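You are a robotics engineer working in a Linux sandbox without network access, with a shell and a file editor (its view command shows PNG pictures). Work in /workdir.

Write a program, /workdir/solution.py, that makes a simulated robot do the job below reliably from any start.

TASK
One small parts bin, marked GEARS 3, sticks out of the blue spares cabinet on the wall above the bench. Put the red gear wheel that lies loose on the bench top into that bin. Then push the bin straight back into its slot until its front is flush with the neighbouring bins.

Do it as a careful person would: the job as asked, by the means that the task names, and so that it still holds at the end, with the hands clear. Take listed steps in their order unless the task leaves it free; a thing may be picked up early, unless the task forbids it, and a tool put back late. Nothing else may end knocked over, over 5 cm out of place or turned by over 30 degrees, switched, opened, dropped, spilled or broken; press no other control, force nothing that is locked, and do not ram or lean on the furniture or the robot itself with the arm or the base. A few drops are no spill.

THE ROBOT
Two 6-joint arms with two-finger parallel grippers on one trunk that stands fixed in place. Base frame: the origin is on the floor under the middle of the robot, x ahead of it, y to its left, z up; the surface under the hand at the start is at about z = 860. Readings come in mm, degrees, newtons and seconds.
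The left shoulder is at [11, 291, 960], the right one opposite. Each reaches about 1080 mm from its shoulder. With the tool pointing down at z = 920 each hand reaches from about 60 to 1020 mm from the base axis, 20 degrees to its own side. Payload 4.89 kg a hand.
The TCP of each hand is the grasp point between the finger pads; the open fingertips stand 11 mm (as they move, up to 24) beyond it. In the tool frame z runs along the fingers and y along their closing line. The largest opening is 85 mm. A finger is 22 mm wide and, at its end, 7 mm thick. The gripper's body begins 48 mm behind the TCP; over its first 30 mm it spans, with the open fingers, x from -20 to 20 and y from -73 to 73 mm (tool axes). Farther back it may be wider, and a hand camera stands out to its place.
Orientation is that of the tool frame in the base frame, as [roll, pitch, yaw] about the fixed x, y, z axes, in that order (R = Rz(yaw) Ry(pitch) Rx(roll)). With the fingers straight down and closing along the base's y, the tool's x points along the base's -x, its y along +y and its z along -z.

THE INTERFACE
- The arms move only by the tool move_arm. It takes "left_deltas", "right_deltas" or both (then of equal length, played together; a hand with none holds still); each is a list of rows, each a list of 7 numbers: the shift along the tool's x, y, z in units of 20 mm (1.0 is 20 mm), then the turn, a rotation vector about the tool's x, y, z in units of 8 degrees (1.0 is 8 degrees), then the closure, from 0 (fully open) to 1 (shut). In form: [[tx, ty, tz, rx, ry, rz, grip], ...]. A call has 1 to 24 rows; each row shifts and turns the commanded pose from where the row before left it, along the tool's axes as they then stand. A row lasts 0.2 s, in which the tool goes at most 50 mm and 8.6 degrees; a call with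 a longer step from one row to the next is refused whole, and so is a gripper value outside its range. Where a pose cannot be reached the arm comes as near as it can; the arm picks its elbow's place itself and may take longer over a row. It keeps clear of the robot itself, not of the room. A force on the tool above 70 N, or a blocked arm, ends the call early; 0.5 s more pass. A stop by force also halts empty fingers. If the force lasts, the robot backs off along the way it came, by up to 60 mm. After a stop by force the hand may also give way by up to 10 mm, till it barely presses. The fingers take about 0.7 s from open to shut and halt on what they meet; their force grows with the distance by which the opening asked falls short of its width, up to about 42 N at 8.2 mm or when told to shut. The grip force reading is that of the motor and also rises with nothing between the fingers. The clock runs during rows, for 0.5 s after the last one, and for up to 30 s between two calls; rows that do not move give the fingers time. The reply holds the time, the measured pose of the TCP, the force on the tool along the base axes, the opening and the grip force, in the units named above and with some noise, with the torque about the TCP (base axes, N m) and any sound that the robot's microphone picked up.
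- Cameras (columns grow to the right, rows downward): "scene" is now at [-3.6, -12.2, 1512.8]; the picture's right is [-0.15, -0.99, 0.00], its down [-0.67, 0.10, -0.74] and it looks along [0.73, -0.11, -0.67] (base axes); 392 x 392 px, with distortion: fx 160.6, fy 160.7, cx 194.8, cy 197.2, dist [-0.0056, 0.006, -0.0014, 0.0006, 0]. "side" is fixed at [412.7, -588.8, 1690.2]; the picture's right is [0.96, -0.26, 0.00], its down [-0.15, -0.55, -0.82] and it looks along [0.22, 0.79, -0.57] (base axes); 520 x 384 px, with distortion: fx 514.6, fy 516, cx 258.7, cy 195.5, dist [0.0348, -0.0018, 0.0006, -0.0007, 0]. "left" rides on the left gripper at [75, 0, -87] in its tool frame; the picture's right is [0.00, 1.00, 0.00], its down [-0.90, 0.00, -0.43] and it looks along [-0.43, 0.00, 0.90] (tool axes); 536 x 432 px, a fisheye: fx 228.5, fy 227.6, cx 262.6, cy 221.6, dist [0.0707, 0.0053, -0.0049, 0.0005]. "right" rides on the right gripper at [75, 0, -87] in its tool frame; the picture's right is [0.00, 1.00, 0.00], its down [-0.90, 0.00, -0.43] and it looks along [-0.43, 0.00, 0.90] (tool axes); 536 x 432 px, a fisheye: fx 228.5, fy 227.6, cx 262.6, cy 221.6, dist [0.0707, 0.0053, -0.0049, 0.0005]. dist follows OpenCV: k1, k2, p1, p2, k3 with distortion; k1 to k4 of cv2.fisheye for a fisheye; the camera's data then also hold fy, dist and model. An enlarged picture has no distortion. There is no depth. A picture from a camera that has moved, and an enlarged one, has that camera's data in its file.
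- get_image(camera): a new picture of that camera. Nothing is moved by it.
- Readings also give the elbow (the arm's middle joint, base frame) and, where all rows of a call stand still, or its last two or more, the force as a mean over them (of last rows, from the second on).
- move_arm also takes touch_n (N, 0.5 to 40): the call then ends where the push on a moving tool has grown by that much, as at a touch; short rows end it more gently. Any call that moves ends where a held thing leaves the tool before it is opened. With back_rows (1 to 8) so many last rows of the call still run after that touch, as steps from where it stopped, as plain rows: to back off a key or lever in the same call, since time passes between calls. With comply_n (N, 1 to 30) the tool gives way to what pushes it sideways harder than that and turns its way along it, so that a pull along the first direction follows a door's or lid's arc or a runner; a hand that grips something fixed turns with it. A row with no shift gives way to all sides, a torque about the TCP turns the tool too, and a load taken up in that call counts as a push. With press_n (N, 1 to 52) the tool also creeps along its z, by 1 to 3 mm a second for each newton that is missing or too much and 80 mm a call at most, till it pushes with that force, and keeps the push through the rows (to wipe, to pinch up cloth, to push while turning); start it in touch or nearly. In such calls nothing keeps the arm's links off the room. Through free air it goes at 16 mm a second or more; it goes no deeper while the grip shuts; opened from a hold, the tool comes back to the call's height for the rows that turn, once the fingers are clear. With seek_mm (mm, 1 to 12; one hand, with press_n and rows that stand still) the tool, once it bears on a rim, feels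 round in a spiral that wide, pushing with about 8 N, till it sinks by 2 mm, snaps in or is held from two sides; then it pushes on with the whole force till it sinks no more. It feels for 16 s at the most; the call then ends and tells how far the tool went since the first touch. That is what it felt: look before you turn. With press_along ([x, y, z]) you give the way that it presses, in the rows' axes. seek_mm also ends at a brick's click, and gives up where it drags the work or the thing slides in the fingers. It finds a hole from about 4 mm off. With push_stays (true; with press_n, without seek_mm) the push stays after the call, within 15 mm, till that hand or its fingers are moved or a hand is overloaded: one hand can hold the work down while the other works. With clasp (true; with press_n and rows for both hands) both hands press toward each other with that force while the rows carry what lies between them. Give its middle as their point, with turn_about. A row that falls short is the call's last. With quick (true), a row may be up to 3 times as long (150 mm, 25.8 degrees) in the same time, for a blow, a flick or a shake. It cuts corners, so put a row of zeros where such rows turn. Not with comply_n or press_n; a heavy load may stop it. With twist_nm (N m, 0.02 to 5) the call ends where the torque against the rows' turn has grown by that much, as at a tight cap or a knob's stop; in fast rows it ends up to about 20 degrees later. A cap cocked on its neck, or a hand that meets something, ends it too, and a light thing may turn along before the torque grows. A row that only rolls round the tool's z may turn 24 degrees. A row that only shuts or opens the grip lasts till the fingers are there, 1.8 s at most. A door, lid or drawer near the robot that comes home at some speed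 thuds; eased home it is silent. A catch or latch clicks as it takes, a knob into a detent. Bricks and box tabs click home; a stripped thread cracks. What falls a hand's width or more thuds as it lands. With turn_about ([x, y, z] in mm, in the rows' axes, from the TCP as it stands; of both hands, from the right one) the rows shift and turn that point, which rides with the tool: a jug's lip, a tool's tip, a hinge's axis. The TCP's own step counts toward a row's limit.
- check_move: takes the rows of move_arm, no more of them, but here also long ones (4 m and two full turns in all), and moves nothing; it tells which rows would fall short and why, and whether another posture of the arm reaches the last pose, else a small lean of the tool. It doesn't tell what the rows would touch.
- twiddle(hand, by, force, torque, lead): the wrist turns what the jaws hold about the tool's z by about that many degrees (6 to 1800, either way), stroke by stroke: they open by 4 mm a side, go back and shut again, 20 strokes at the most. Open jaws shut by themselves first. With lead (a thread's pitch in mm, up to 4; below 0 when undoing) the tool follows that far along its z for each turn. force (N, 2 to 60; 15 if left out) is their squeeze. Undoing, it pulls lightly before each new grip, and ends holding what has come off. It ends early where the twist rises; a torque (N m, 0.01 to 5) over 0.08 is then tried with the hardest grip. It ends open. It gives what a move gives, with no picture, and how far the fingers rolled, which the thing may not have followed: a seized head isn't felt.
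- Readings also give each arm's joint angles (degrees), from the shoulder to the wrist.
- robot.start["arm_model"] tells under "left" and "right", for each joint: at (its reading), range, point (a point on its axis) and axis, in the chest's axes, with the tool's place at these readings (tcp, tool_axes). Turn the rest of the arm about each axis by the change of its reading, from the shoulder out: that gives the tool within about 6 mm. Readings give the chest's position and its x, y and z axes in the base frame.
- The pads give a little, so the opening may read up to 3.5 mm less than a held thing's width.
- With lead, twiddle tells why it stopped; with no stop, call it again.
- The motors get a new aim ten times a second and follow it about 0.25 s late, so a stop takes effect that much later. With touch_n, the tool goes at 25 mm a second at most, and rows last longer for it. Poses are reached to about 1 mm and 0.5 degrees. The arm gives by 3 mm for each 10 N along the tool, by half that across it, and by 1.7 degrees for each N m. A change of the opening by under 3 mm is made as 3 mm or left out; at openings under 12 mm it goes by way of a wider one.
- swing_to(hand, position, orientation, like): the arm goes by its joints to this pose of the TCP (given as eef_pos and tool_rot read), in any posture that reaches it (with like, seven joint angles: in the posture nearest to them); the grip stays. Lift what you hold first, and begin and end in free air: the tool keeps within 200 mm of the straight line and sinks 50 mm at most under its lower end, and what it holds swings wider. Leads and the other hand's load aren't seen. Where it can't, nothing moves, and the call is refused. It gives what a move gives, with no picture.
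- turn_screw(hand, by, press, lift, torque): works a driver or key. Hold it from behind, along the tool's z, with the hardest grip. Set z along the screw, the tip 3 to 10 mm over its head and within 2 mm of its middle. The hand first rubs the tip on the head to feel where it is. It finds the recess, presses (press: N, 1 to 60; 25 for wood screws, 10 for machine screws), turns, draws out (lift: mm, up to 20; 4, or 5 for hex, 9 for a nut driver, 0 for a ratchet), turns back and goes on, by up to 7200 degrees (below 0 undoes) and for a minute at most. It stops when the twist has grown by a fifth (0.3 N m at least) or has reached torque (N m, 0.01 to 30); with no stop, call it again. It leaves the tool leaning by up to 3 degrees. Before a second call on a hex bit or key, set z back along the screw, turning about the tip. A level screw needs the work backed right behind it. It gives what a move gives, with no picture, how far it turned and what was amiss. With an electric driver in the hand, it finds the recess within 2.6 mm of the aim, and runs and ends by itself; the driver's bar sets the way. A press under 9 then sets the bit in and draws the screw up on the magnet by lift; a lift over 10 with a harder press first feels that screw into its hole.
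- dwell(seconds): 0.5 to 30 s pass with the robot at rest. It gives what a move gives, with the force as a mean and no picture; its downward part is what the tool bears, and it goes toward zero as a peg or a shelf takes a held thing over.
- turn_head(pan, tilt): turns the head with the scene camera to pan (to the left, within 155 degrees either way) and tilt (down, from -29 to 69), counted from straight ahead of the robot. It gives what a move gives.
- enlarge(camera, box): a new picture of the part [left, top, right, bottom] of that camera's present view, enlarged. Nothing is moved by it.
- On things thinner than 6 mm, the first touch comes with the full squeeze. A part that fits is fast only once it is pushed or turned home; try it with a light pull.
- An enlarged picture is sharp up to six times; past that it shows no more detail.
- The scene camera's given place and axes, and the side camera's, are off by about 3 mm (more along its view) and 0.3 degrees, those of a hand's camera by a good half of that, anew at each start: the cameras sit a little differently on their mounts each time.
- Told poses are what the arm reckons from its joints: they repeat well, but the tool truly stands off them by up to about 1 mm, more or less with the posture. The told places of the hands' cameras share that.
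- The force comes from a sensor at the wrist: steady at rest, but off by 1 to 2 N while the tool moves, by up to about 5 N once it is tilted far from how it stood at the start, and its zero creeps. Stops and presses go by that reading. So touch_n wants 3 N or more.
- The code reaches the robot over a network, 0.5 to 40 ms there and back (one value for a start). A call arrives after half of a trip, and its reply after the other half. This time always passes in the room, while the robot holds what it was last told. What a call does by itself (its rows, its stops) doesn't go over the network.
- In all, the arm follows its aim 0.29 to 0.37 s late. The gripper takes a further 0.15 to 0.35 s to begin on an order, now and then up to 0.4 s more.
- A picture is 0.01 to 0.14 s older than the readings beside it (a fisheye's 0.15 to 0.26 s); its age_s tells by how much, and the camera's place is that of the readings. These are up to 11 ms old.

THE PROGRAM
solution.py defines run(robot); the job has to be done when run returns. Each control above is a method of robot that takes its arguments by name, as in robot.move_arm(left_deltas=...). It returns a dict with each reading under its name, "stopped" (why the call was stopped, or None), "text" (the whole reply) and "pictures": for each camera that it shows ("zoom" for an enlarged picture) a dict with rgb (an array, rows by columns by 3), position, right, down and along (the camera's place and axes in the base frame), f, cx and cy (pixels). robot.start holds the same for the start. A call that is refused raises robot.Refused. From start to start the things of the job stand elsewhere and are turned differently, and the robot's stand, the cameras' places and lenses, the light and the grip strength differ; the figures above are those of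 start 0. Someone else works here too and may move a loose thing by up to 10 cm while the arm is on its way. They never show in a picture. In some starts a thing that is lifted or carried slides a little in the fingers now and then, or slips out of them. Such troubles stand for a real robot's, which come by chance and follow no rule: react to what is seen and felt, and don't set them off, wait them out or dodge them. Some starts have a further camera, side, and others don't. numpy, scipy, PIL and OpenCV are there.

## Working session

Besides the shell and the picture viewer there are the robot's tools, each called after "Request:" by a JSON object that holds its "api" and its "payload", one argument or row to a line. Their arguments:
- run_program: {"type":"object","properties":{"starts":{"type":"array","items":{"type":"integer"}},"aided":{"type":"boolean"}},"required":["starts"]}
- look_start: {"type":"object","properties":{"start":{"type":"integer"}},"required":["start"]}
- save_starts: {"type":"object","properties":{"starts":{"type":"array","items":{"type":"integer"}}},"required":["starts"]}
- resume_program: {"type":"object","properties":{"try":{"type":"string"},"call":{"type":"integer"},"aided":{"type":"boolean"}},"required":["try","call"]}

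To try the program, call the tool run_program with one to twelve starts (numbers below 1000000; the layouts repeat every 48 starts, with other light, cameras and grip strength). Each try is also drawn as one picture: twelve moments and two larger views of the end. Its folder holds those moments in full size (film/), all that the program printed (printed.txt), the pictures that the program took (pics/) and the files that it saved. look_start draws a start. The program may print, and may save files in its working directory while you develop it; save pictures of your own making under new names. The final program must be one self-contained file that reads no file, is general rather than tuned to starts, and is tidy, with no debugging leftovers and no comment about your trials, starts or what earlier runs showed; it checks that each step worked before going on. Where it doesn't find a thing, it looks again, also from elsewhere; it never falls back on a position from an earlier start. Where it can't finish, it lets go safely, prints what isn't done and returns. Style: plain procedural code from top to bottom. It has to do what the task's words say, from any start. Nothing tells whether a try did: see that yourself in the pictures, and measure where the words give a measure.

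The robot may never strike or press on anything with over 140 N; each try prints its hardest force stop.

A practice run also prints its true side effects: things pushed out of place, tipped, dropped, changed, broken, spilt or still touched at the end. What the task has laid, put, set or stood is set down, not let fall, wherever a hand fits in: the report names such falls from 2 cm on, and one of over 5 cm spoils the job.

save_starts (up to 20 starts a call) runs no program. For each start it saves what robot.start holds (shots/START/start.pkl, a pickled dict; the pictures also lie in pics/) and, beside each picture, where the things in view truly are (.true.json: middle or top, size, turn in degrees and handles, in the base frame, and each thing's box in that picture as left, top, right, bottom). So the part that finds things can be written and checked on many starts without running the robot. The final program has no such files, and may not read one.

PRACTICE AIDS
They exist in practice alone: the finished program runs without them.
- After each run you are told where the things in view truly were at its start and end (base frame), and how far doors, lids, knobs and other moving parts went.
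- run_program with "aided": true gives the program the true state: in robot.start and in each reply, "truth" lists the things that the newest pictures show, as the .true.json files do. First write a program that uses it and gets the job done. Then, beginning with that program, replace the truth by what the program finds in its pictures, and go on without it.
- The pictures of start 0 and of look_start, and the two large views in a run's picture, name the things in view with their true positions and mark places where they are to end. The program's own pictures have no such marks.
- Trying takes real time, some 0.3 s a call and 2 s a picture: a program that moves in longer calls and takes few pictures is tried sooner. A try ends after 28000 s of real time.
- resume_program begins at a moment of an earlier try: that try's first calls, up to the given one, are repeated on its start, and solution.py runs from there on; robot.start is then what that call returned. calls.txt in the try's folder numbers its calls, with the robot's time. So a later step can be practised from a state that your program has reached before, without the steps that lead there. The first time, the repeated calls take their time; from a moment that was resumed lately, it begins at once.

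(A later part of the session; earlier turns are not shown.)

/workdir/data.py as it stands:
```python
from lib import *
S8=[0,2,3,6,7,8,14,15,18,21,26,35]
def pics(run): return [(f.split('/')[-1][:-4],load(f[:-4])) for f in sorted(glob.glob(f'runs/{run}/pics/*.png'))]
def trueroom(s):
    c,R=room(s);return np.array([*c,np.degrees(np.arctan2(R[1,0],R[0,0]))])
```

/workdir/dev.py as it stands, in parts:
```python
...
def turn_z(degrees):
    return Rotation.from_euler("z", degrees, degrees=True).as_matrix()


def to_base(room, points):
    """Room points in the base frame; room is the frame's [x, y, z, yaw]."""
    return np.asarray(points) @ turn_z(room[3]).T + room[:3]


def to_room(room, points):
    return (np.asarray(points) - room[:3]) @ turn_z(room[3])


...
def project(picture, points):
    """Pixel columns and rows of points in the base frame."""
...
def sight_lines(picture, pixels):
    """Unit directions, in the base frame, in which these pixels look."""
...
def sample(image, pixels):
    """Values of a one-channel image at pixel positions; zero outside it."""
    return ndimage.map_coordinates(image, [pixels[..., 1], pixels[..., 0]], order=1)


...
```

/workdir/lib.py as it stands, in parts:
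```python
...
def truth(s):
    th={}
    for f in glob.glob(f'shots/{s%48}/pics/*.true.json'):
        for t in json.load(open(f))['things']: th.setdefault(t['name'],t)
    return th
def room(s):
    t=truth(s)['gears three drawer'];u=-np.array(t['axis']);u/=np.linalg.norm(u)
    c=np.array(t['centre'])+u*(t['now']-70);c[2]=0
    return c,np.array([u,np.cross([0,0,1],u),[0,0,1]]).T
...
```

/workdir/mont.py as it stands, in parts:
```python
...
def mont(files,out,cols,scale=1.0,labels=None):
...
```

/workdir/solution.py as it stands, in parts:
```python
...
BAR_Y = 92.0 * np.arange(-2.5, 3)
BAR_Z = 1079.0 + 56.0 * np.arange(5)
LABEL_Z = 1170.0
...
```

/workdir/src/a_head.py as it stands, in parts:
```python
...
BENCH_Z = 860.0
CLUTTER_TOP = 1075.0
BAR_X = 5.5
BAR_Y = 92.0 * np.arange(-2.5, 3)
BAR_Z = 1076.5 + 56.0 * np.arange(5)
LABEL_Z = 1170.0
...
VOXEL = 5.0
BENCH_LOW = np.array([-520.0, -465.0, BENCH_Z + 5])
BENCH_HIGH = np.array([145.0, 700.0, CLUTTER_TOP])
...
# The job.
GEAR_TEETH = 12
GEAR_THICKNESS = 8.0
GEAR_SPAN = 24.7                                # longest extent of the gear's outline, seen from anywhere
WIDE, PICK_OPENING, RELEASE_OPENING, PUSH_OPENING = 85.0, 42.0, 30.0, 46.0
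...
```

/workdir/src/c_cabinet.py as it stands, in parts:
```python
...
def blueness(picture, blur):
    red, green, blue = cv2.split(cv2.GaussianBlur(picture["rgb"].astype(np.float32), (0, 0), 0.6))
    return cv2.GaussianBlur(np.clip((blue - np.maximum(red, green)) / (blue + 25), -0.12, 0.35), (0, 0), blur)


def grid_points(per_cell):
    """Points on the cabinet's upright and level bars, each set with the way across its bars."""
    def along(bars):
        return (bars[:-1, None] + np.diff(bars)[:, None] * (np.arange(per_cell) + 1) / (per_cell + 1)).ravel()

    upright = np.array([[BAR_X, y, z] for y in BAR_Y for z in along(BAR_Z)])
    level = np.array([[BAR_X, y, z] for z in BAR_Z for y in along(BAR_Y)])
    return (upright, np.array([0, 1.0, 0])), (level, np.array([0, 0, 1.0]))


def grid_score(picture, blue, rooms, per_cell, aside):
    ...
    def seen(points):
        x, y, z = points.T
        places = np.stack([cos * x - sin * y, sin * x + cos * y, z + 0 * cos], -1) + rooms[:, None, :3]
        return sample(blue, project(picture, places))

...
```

View /workdir/my/a.png

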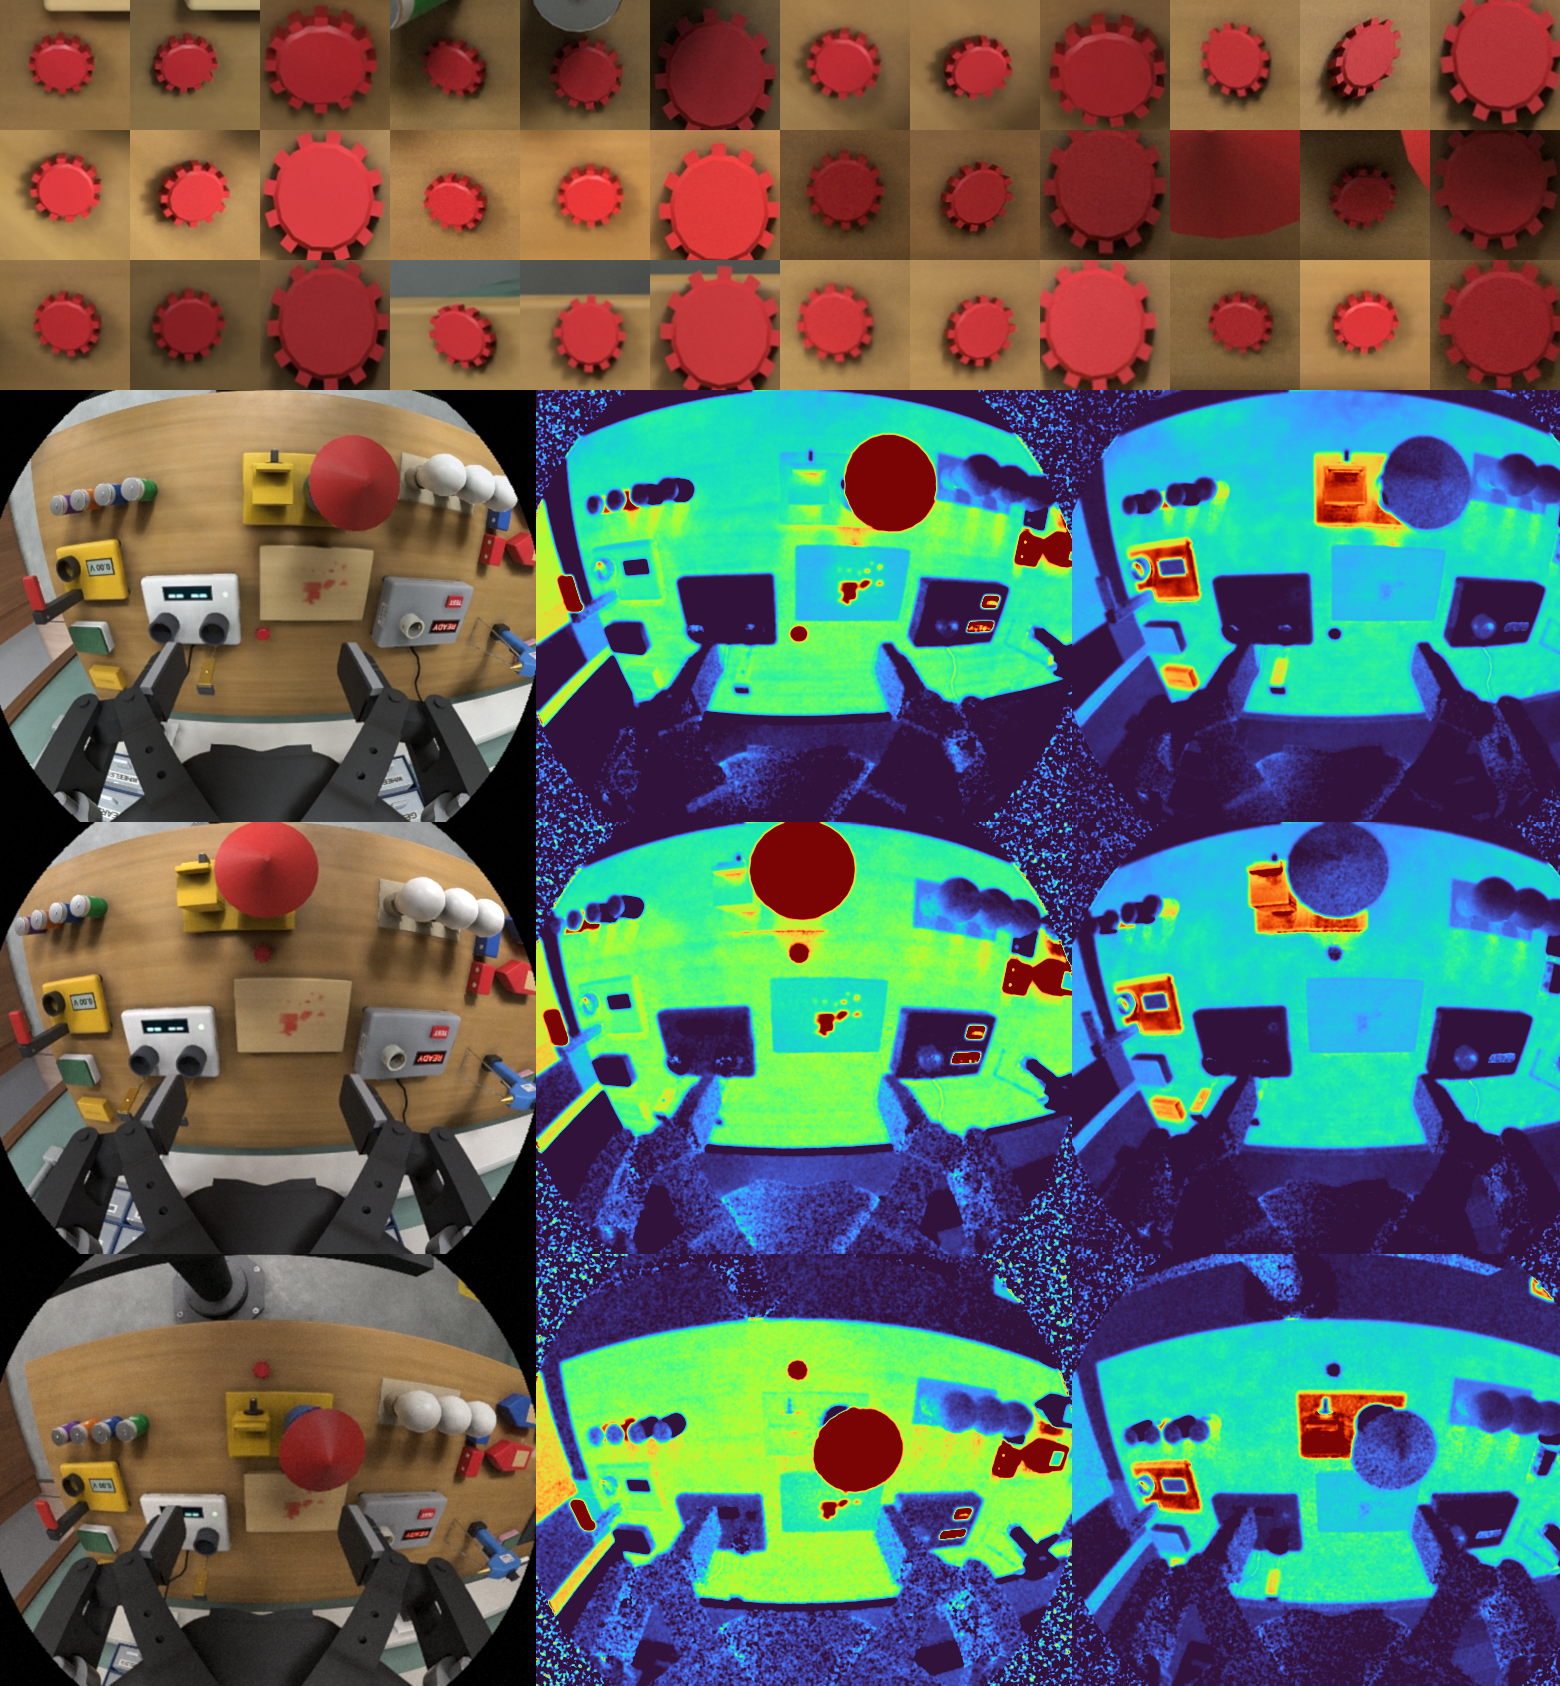

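```bash
cd /workdir; python3 - <<'E'
import re
s=open('src/a_head.py').read()
s=s.replace("BAR_Y = 92.0","BAR_X = 5.5\nBAR_Y = 92.0").replace("BAR_Z = 1079.0","BAR_Z = 1076.5")
s=s.replace("GEAR_SPAN = 24.7 ","GEAR_TEETH = 12\nGEAR_THICKNESS = 8.0\nGEAR_SPAN = 24.7 ")
open('src/a_head.py','w').write(s)
s=open('src/c_cabinet.py').read()
s=s.replace("(blue + 25), 0, 0.35)","(blue + 25), -0.12, 0.35)")
s=s.replace("[[0, y, z] for","[[BAR_X, y, z] for")
s=s.replace("""        places = np.stack([-sin * points[:, 1], cos * points[:, 1], points[:, 2] + 0 * cos], -1) + rooms[:, None, :3]
""","""        x, y, z = points.T
        places = np.stack([cos * x - sin * y, sin * x + cos * y, z + 0 * cos], -1) + rooms[:, None, :3]
""")
open('src/c_cabinet.py','w').write(s)
E
cat > src/d_gear.py <<'E'


# ---------------------------------------------------------------- the gear and what stands round it

def colour_ratios(picture):
    """Logarithms of red over green and of green over blue, which hardly change with the light's strength."""
    red, green, blue = cv2.split(cv2.GaussianBlur(picture["rgb"].astype(np.float32), (0, 0), 0.8) + 3)
    return np.log(red / green) * (red > 24), np.log(green / blue)


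def red_mask(picture, least=0.75):
    redness, yellowness = colour_ratios(picture)
    return ((redness > least) & (yellowness < 0.5)).astype(np.uint8)


def toothedness(outline):
    """Depth of the gear's tooth pattern in a flat outline, as a share of its radius."""
    moments = cv2.moments(outline.astype(np.float32))
    middle = np.array([moments["m10"], moments["m01"]]) / moments["m00"]
    spread, ways = np.linalg.eigh([[moments["mu20"], moments["mu11"]], [moments["mu11"], moments["mu02"]]])
    x, y = ((outline - middle) @ ways / np.sqrt(np.abs(spread))).T
    angles = np.linspace(-np.pi, np.pi, 180, endpoint=False)
    waves = np.abs(np.fft.rfft(np.interp(angles, np.arctan2(y, x), np.hypot(x, y), period=2 * np.pi)))
    return 2 * (waves[GEAR_TEETH] - waves[3:GEAR_TEETH - 2].max()) / waves[0]


def red_patches(job, picture, least=0.75):
    """Red patches of a picture, each placed at the distance at which it would be as large as the gear."""
    rows, columns = picture["rgb"].shape[:2]
    eye = to_room(job.room, picture["position"])
    patches = []
    for outline in cv2.findContours(red_mask(picture, least), cv2.RETR_EXTERNAL, cv2.CHAIN_APPROX_NONE)[0]:
        pixels = outline[:, 0]
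        if cv2.contourArea(outline) < 6 or pixels.min() == 0 or (pixels.max(0) >= [columns - 1, rows - 1]).any():
            continue
        lines = sight_lines(picture, pixels) @ turn_z(job.room[3])
        frame = np.linalg.svd(lines, full_matrices=False)[2]
        flat = (1000 * lines @ frame[1:].T).astype(np.float32)
        hull = cv2.convexHull(flat)
        moments = cv2.moments(hull)
        middle = np.array([moments["m10"], moments["m01"]]) / moments["m00"] / 1000
        line = frame[0] * np.sign(frame[0] @ lines[0]) + middle @ frame[1:]
        span = np.linalg.norm(hull - hull[:, 0], axis=-1).max() / 1000 + 0.5 / picture["f"]
        if line[2] > -0.2:
            continue
        reach, to_bench = GEAR_SPAN / span, (BENCH_Z + GEAR_THICKNESS / 2 - eye[2]) / line[2]
        patches.append(SimpleNamespace(
            pixel=pixels.mean(0), width=np.ptp(pixels, axis=0).max(), size=to_bench / reach,
            place=eye + line * reach, on_bench=eye + line * to_bench,
            solid=cv2.contourArea(flat) / moments["m00"], teeth=toothedness(flat)))
    return patches


def bare_wood(job, picture):
    """Mask of the pixels that show the bare bench top."""
    redness, yellowness = colour_ratios(picture)
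    x, y = np.mgrid[BENCH_LOW[0]:BENCH_HIGH[0]:15, BENCH_LOW[1]:BENCH_HIGH[1]:15]
    pixels = project(picture, to_base(job.room, np.stack([x, y, BENCH_Z + 0 * x], -1)))
    reds, yellows = sample(redness, pixels), sample(yellowness, pixels)
    wood = (reds > 0.12) & (reds < 0.55) & (yellows > 0.25) & (yellows < 0.85)
    if wood.sum() < 100:
        return np.zeros(redness.shape, np.float32)
    redness, yellowness = redness - np.median(reds[wood]), yellowness - np.median(yellows[wood])
    mask = ((redness > -0.06) & (redness < 0.2) & (yellowness > -0.12) & (yellowness < 0.17)).astype(np.uint8)
    mask = cv2.morphologyEx(cv2.medianBlur(mask, 3), cv2.MORPH_OPEN, np.ones((5, 5), np.uint8))
    return mask.astype(np.float32)


def clutter_map(job, pictures, gear):
    """Signed distance to the things on the bench. Space is free only where a picture shows bare wood through it."""
    cells = np.stack(np.meshgrid(*(np.arange(low, high + 1, VOXEL) for low, high in zip(BENCH_LOW, BENCH_HIGH)),
                                 indexing="ij"), -1)
    taken = (np.linalg.norm(cells[..., :2] - gear[:2], axis=-1) > GEAR_SPAN * 0.8) | (cells[..., 2] > gear[2] + 50)
    for picture in pictures:
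        taken[taken] = sample(bare_wood(job, picture), project(picture, to_base(job.room, cells[taken]))) < 0.9
    taken = ndimage.binary_opening(taken, np.ones((2, 2, 1), bool))
    outside, inside = ndimage.distance_transform_edt(~taken), ndimage.distance_transform_edt(taken)
    return VOXEL * (outside - inside)
E
cat src/a_head.py src/b_geom.py src/c_cabinet.py src/d_gear.py > dev.py; python3 - <<'E'
from data import *
import dev as S,time
from types import SimpleNamespace as NS
np.set_printoptions(suppress=True,precision=1)
ims=[]
for s in S8:
    P=pics(f'008_start{s}');Z=[p for n,p in P if 'zoom' in n];T=trueroom(s);job=NS(room=T)
    g=S.to_room(T,truth(s)['gear wheel']['centre'])
    print(s,' | '.join(f'{q.size:.3f} {q.solid:.2f} {q.teeth:.3f} {(q.on_bench-g)[:2]}' for p in (Z[1],Z[2],Z[-1]) for q in S.red_patches(job,p) if q.size>.4))
    if s in (0,2,7,8,15,26):
        t=time.time();D=S.clutter_map(job,[p for n,p in P if n[4:] in('left','right')],g);t=time.time()-t
        H=((D<0)*np.arange(1,D.shape[2]+1)).max(2)
        im=cv2.applyColorMap((H*255/43).astype(np.uint8),cv2.COLORMAP_TURBO)
        i=((g-S.BENCH_LOW)/5).astype(int);im[i[0]-1:i[0]+2,i[1]-1:i[1]+2]=255
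        ims.append(cv2.resize(im[::-1,::-1],None,fx=3,fy=3,interpolation=0))
print(t);mont(ims,'my/a.png',2,1,(0,2,7,8,15,26))
E
```

```text
0 1.175 0.92 0.042 [-0.8 -1.2] | 1.354 0.73 -0.142 [-81.6  85.8] | 1.186 0.92 0.041 [-0.9 -4.7] | 0.937 0.75 -0.159 [-76.4  87.2] | 1.178 0.91 0.058 [-1.5 -1. ]
2 1.196 0.92 0.040 [ 1.2 -0.5] | 1.176 0.89 0.075 [3.6 0.6] | 1.179 0.86 0.100 [ 2.6 -0.1]
3 1.176 0.92 0.054 [-0.1 -0.6] | 1.189 0.91 0.044 [0.1 1.8] | 1.180 0.90 0.068 [1.5 0.7]
6 1.196 0.90 0.071 [-1.8  0.5] | 1.173 0.89 0.030 [-1.9 -1.6] | 1.185 0.87 0.097 [-1.5  1.6]
7 1.165 0.91 0.059 [-2.6 -1.8] | 1.188 0.89 0.056 [ 0.3 -0.9] | 1.169 0.86 0.102 [ 0.9 -0.4]
8 1.206 0.91 0.044 [ 3.9 -0.2] | 1.170 0.91 0.055 [0.3 2.5] | 1.165 0.86 0.107 [3.5 1. ]
14 1.185 0.89 0.089 [-1.8  0. ] | 1.187 0.89 0.075 [0.8 0.8] | 1.180 0.86 0.101 [-1.6 -0. ]
15 5.164 0.90 0.003 [-47.   -5.3] | 0.436 0.56 -0.164 [108.5  52. ] | 1.162 0.91 0.050 [ 0.9 -0.9] | 1.185 0.87 0.103 [-2.5  0.2]
18 1.185 0.91 0.056 [-0.4  1.2] | 1.177 0.91 0.066 [ 0.  -2.6] | 1.175 0.87 0.101 [0.2 0.7]
21 1.190 0.91 0.054 [5.2 2.7] | 1.187 0.88 0.080 [3.8 2. ] | 1.178 0.86 0.099 [2.3 1.5]
26 1.181 0.90 0.074 [-0.7 -3.5] | 1.167 0.89 0.069 [2.5 2.5] | 1.175 0.87 0.093 [ 0.3 -2.2]
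35 1.172 0.91 0.048 [-1.3  2.8] | 1.170 0.92 0.047 [-1.5 -0.2] | 1.188 0.88 0.100 [-0.2  1.7]
0.8469765186309814
```

View /workdir/my/a.png

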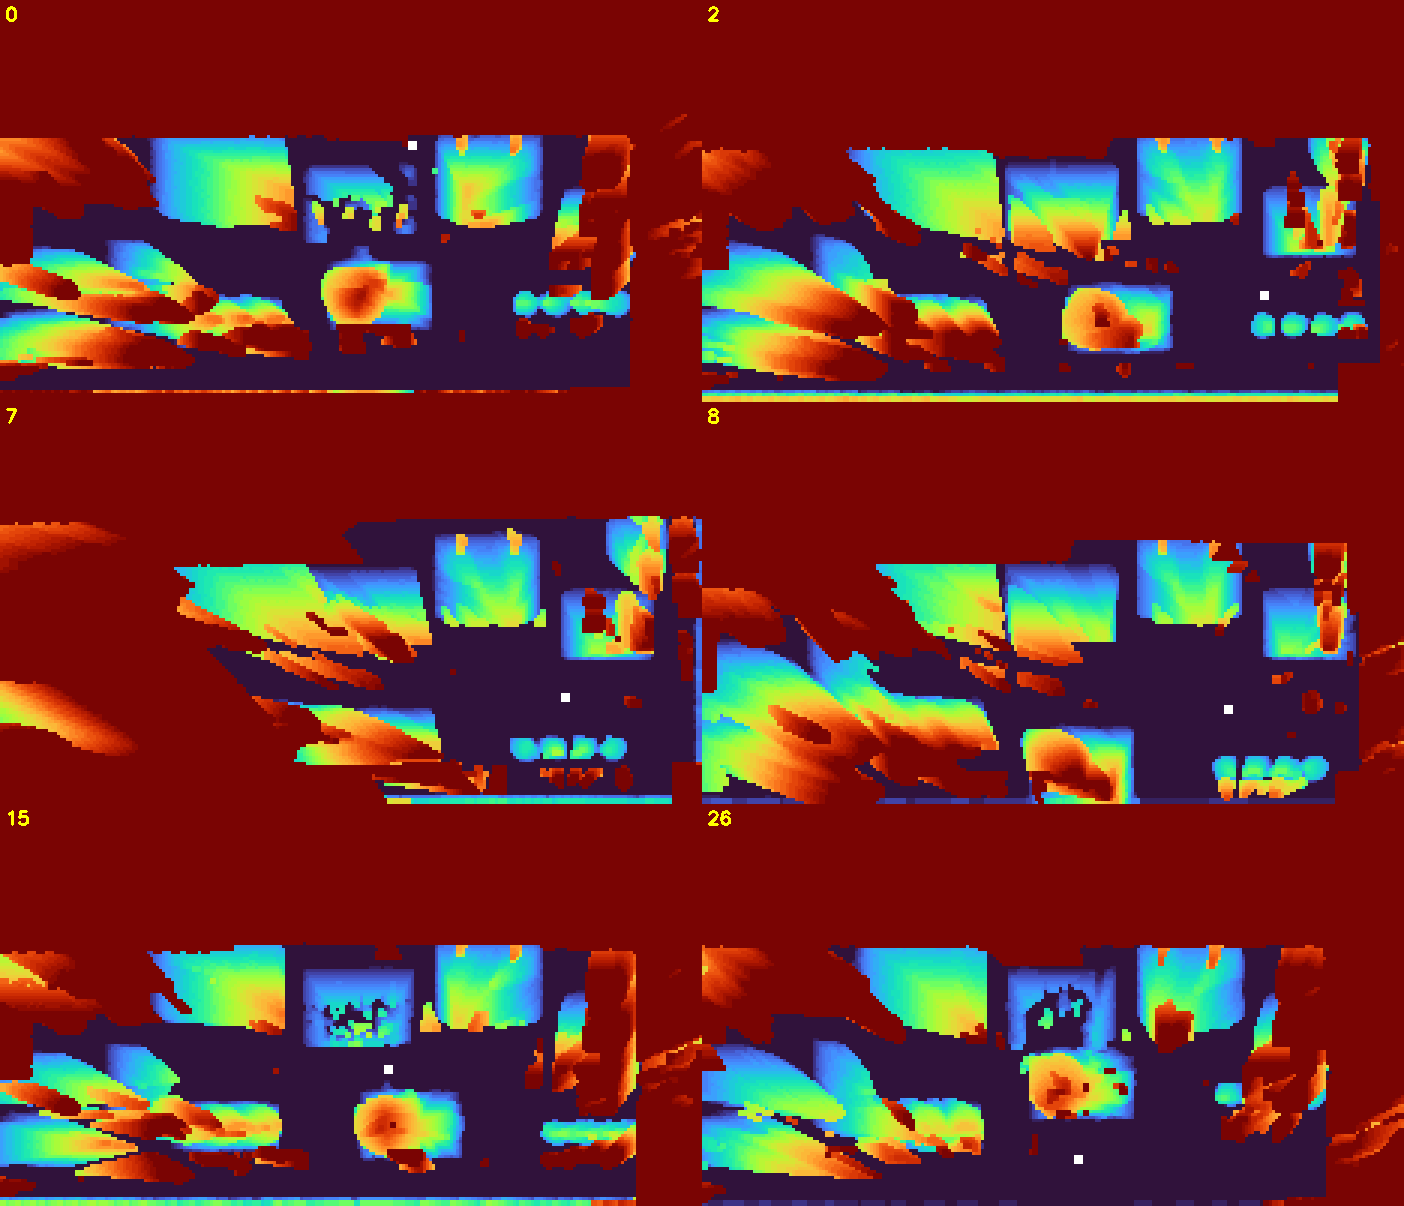

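```bash
cd /workdir; ls; ls src; cat src/a_head.py src/b_geom.py
```

```text
data.py
dev.py
head.py
lib.py
mont.py
my
pics
runs
shots
solution.py
src
start0
summ.py
a_head.py
b_geom.py
c_cabinet.py
d_gear.py
z_collect.py
"""Put the loose red gear wheel into the GEARS 3 bin, then push the bin flush.

Everything is planned in the room frame, which is found from the cabinet's blue grid: its origin is on the
floor under the middle of the cabinet's front, x points into the wall, y to the left and z up.
A pose is [x, y, z, yaw, pitch, roll] of the fingertips in that frame (mm, degrees). With all angles zero the
fingers point down and close along y; pitch swings the fingertips forward, away from the hand's camera.
"""
from types import SimpleNamespace

import cv2
import numpy as np
from scipy import ndimage, optimize
from scipy.spatial.transform import Rotation

# The furniture, in the room frame.
BENCH_Z = 860.0
CLUTTER_TOP = 1075.0
BAR_X = 5.5
BAR_Y = 92.0 * np.arange(-2.5, 3)
BAR_Z = 1076.5 + 56.0 * np.arange(5)
LABEL_Z = 1170.0
BIN_FLOOR, BIN_RIM = 1141.0, 1181.0
FURNITURE = np.array([
    [[-22, -235, 1075], [150, 235, 1307]],      # cabinet with its pull tabs
    [[-146, -425, 1398], [150, 2500, 1800]],    # shelf with what stands on it
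    [[-100, -345, 1290], [150, -305, 1400]],    # shelf bracket
    [[70, -3000, 0], [500, 3000, 2500]],        # wall with its trunking
    [[-122, -43, 1135], [0, 43, 1183]],         # the open bin
], float)
VOXEL = 5.0
BENCH_LOW = np.array([-520.0, -465.0, BENCH_Z + 5])
BENCH_HIGH = np.array([145.0, 700.0, CLUTTER_TOP])

# The robot.
HANDS = ("left", "right")
DOWN = np.diag([-1.0, 1.0, -1.0])
UPPER_ARM, FOREARM, WRIST_SIDE, WRIST_LINK, TOOL_LENGTH = 425.0, 392.0, 134.0, 100.0, 242.0
TIP = 23.5                                      # fingertips beyond the TCP when they hold the gear
CAMERA_OFFSET = 75.0
HEAD_RADIUS = 110.0
# Balls (x, y, z, radius; tool frame) that cover the hand at the opening for picking. Each has a twin at -y.
HALF_HAND = np.array([
    [5, 28, 13, 8], [-5, 28, 13, 8], [5, 29, 0, 9], [-5, 29, 0, 9], [5, 30, -14, 10], [-5, 30, -14, 10],
    [0, 42, -29, 13], [0, 48, -45, 14], [0, 53, -61, 14], [0, 56, -76, 14], [0, 22, -35, 18], [0, 20, -60, 22],
    [0, 25, -85, 22], [24, 10, -115, 15], [-24, 10, -115, 15], [10, 24, -115, 15], [-10, 24, -115, 15],
    [-44, 12, -97, 16], [-44, 12, -115, 16], [81, 4, -102, 20], [55, 1, -118, 12],
    [0, 1, -145, 41], [0, 1, -175, 43], [0, 1, -210, 41], [0, 1, -242, 42], [0, 1, -278, 45]], float)
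HAND_BALLS = np.vstack([HALF_HAND, HALF_HAND * [1, -1, 1, 1]])

# The job.
GEAR_TEETH = 12
GEAR_THICKNESS = 8.0
GEAR_SPAN = 24.7                                # longest extent of the gear's outline, seen from anywhere
WIDE, PICK_OPENING, RELEASE_OPENING, PUSH_OPENING = 85.0, 42.0, 30.0, 46.0
TRAVEL_Z = 1120.0


class Trouble(Exception):
    """A step cannot be done, and the job has to end."""


# ---------------------------------------------------------------- frames and arm geometry

def pose(x, y, z, yaw=0.0, pitch=0.0):
    return np.array([x, y, z, yaw, pitch, 0.0])


def turn_z(degrees):
    return Rotation.from_euler("z", degrees, degrees=True).as_matrix()


def to_base(room, points):
    """Room points in the base frame; room is the frame's [x, y, z, yaw]."""
    return np.asarray(points) @ turn_z(room[3]).T + room[:3]


def to_room(room, points):
    return (np.asarray(points) - room[:3]) @ turn_z(room[3])


def tool_axes(poses):
    return Rotation.from_euler("ZYX", poses[..., 3:] * [1, -1, 1], degrees=True).as_matrix() @ DOWN


def tool_frames(room, poses):
    """TCP positions and tool axes of these poses, in the base frame."""
    axes = turn_z(room[3]) @ tool_axes(poses)
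    return to_base(room, poses[:, :3]) - TIP * axes[:, :, 2], axes


def side_of(hand):
    return 1.0 if hand == "left" else -1.0


def other_hand(hand):
    return "right" if hand == "left" else "left"


def pose_now(job, hand):
    """The measured pose, with its yaw counted on the turn that the wrist joint is really on."""
    axes = Rotation.from_euler("xyz", job.reading[hand + "_tool_rot"], degrees=True).as_matrix()
    tip = to_room(job.room, job.reading[hand + "_eef_pos"] + TIP * axes[:, 2])
    yaw, pitch, roll = Rotation.from_matrix(axes @ DOWN).as_euler("ZYX", degrees=True)
    joints = job.reading[hand + "_joint angles"]
    yaw += 360 * round((side_of(hand) * (joints[6] - joints[0]) - yaw) / 360)
    return np.array([*tip, yaw - job.room[3], -pitch, roll])


def trace(waypoints, step=30.0, turn=7.0):
    """Poses on the straight lines through the waypoints, at most step mm and turn degrees apart."""
    poses = [waypoints[0][None]]
    for a, b in zip(waypoints, waypoints[1:]):
        count = max(1, np.linalg.norm(b[:3] - a[:3]) / step, np.abs(b[3:] - a[3:]).sum() / turn)
        poses.append(np.linspace(a, b, int(np.ceil(count)) + 1)[1:])
    return np.vstack(poses)


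def arm_balls(job, hand, poses):
    """Elbow-up inverse kinematics: (in reach or not, centres in the room frame, radii) of balls over the arm."""
    def dot(a, b):
        return (a * b).sum(-1, keepdims=True)

    tcp, axes = tool_frames(job.room, poses)
    foot = np.add(job.reading["chest position"], job.robot.start["arm_model"][hand]["point"][0])
    mirror = np.array([1.0, -side_of(hand), 1.0])
    up = np.array([0.0, 0.0, 1.0])
    tool_x, tool_z = axes[:, :, 0] * mirror, axes[:, :, 2] * mirror
    wrist = (tcp - foot) * mirror - TOOL_LENGTH * tool_z
    spread = np.maximum(np.hypot(wrist[:, 0], wrist[:, 1]), WRIST_SIDE)
    heading = np.arctan2(wrist[:, 1], wrist[:, 0]) - np.arcsin(WRIST_SIDE / spread)
    ahead = np.stack([np.cos(heading), np.sin(heading), 0 * heading], -1)
    across = np.cross(up, ahead)
    link = np.cross(tool_z, across)
    link /= np.linalg.norm(link, axis=1, keepdims=True) + 1e-9
    inner = wrist - WRIST_LINK * link
    out, high = dot(inner, ahead), dot(inner, up)
    bend = np.arccos(np.clip((out ** 2 + high ** 2 - UPPER_ARM ** 2 - FOREARM ** 2) / (2 * UPPER_ARM * FOREARM), -1, 1))
    lift = np.arctan2(out, high) - np.arctan2(FOREARM * np.sin(bend), UPPER_ARM + FOREARM * np.cos(bend))
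    roll = np.arctan2(dot(link, np.cross(tool_z, tool_x)), -dot(link, tool_x))[:, 0]
    usual_roll = heading + side_of(hand) * np.radians(poses[:, 3] + job.room[3])
    roll += 2 * np.pi * np.round((usual_roll - roll) / (2 * np.pi))
    in_reach = ((np.abs(np.degrees(bend[:, 0]) - 85) < 69) & (np.abs(np.degrees(roll)) < 168)
                & (np.abs(dot(tool_z, across)[:, 0]) < 0.93) & (spread > 220))

    elbow = UPPER_ARM * (np.sin(lift) * ahead + np.cos(lift) * up)
    forearm_end = inner - WRIST_SIDE * across
    links = [(inner + t * link, 44) for t in (50, 0, -30)] + [(inner - t * across, 46) for t in (50, 100, 150)]
    links += [(elbow + t * (forearm_end - elbow), 48) for t in np.linspace(0.15, 0.88, 6)]
    links += [(elbow, 70), (elbow + 70 * across, 65)]
    links += [(t * elbow + WRIST_SIDE * across, 70) for t in np.linspace(0, 1, 5)]
    arm = np.stack([centre for centre, _ in links], 1) * mirror + foot
    gripper = tcp[:, None] + np.einsum("nij,bj->nbi", axes, HAND_BALLS[:, :3])
    radii = np.concatenate([HAND_BALLS[:, 3], [radius for _, radius in links]])
    return in_reach, to_room(job.room, np.concatenate([gripper, arm], 1)), radii


def box_distance(points, low, high):
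    return np.linalg.norm(np.maximum(np.maximum(low - points, points - high), 0), axis=-1)


def clearances(job, hand, waypoints, clutter=None, furniture=FURNITURE, step=30.0):
    """The least gap of each ball of the arm on the way through the waypoints; very negative if out of reach.

    Without a map of the clutter, all the space just over the bench counts as taken.
    """
    in_reach, centres, radii = arm_balls(job, hand, trace(waypoints, step, 15.0)[1:])
    if not in_reach.all():
        return np.full(len(radii), -999.0)
    gaps = box_distance(centres, BENCH_LOW, BENCH_HIGH)
    if clutter is not None:
        cells = np.moveaxis((centres - BENCH_LOW) / VOXEL, -1, 0)
        mapped = ndimage.map_coordinates(clutter, cells, order=1, mode="nearest")
        gaps = np.where(gaps > 0, np.hypot(gaps, np.maximum(mapped, 0)), mapped)
    for low, high in furniture:
        gaps = np.minimum(gaps, box_distance(centres, low, high))
    post = to_room(job.room, np.zeros(3))[:2]
    gaps = np.minimum(gaps, np.linalg.norm(centres[..., :2] - post, axis=-1) - HEAD_RADIUS)
    return gaps.min(0) - radii


# ---------------------------------------------------------------- moving

def play(job, hand, rows, **options):
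    """Play rows of shifts and turns at the hand's present grip. Tells why it was stopped, or None."""
    grip = 1 - job.opening[hand] / WIDE
    rows = [[*map(float, row), grip] for row in rows]
    for first in range(0, len(rows), 24):
        job.reading = job.robot.move_arm(**{hand + "_deltas": rows[first:first + 24]}, **options)
        if job.reading["stopped"]:
            break
    return job.reading["stopped"]


def move(job, hand, target, step=30.0, **options):
    """Go straight to a pose, step mm a row. Tells why it was stopped, or None."""
    tcp, axes = tool_frames(job.room, trace([pose_now(job, hand), target], step))
    back = axes[:-1].transpose(0, 2, 1)
    shifts = np.einsum("nij,nj->ni", back, np.diff(tcp, axis=0)) / 20
    turns = Rotation.from_matrix(back @ axes[1:]).as_rotvec(degrees=True) / 8
    return play(job, hand, np.vstack([np.hstack([shifts, turns]), np.zeros((2, 6))]), **options)


def set_opening(job, hand, opening):
    job.opening[hand] = opening
    play(job, hand, np.zeros((3, 6)))


def route(job, hand, start, goal):
    """Waypoints of a free way over the clutter: direct if there is room, else round the front of the shelf."""
    def drawn_back(p, pitch):
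        return pose(min(p[0], -290), p[1], max(p[2], TRAVEL_Z + 30), p[3], pitch)

    ways = [[goal],
            [drawn_back(goal, goal[4]), goal],
            [drawn_back(start, start[4]), drawn_back(goal, goal[4]), goal],
            [drawn_back(start, start[4]), pose(-300, (start[1] + goal[1]) / 2, TRAVEL_Z + 30, goal[3], 15), goal]]
    for margin in (25, 10):
        for way in ways:
            if clearances(job, hand, [start] + way).min() > margin:
                return way
    return None


def travel(job, hand, goal):
    """Go to a pose through free air. Tells whether the hand got there."""
    way = route(job, hand, pose_now(job, hand), goal)
    if way is None or any(move(job, hand, waypoint) for waypoint in way):
        return False
    return np.abs(pose_now(job, hand) - goal).max() < 5


def park(job, hand):
    """Take a hand out to its own side, clear of the other arm and of the head camera's view."""
    for x, y in ((380, 500), (300, 500), (300, 420), (240, 560)):
        goal = pose(*to_room(job.room, [x, side_of(hand) * y, 1230]), yaw=-job.room[3])
        if np.abs(pose_now(job, hand) - goal).max() < 5 or travel(job, hand, goal):
            return
    raise Trouble(f"the {hand} hand cannot be moved aside")


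# ---------------------------------------------------------------- pictures

def project(picture, points):
    """Pixel columns and rows of points in the base frame."""
    offset = np.asarray(points) - picture["position"]
    x, y, z = offset @ picture["right"], offset @ picture["down"], offset @ picture["along"]
    k = picture.get("dist", np.zeros(5))
    if picture.get("model") == "fisheye":
        radius = np.hypot(x, y) + 1e-9
        angle = np.minimum(np.arctan2(radius, z), 1.5)
        scale = angle * np.polyval([*k[::-1], 1], angle ** 2) / radius
    else:
        z = np.maximum(z, 1.0)
        scale = np.polyval([k[1], k[0], 1], np.minimum((x * x + y * y) / (z * z), 4)) / z
    return np.stack([picture["cx"] + picture["f"] * scale * x,
                     picture["cy"] + picture.get("fy", picture["f"]) * scale * y], -1)


def sight_lines(picture, pixels):
    """Unit directions, in the base frame, in which these pixels look."""
    lens = np.array([[picture["f"], 0, picture["cx"]], [0, picture.get("fy", picture["f"]), picture["cy"]], [0, 0, 1]])
    undistort = cv2.fisheye.undistortPoints if picture.get("model") == "fisheye" else cv2.undistortPoints
    flat = undistort(np.array(pixels, float).reshape(-1, 1, 2), lens, np.array(picture.get("dist", np.zeros(5))))[:, 0]
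    lines = flat @ np.array([picture["right"], picture["down"]]) + picture["along"]
    return lines / np.linalg.norm(lines, axis=1, keepdims=True)


def sample(image, pixels):
    """Values of a one-channel image at pixel positions; zero outside it."""
    return ndimage.map_coordinates(image, [pixels[..., 1], pixels[..., 0]], order=1)


def photo(job, camera):
    return job.robot.get_image(camera=camera)["pictures"][camera]


def enlarged(job, camera, middle, half):
    """An enlarged picture of the square round a pixel, moved inside the camera's view if need be."""
    rows, columns = job.robot.start["pictures"][camera]["rgb"].shape[:2]
    half = int(min(half, rows // 2 - 1))
    column, row = (int(np.clip(at, half, size - half - 1)) for at, size in zip(middle, (columns, rows)))
    box = [column - half, row - half, column + half, row + half]
    return job.robot.enlarge(camera=camera, box=box)["pictures"]["zoom"]
```

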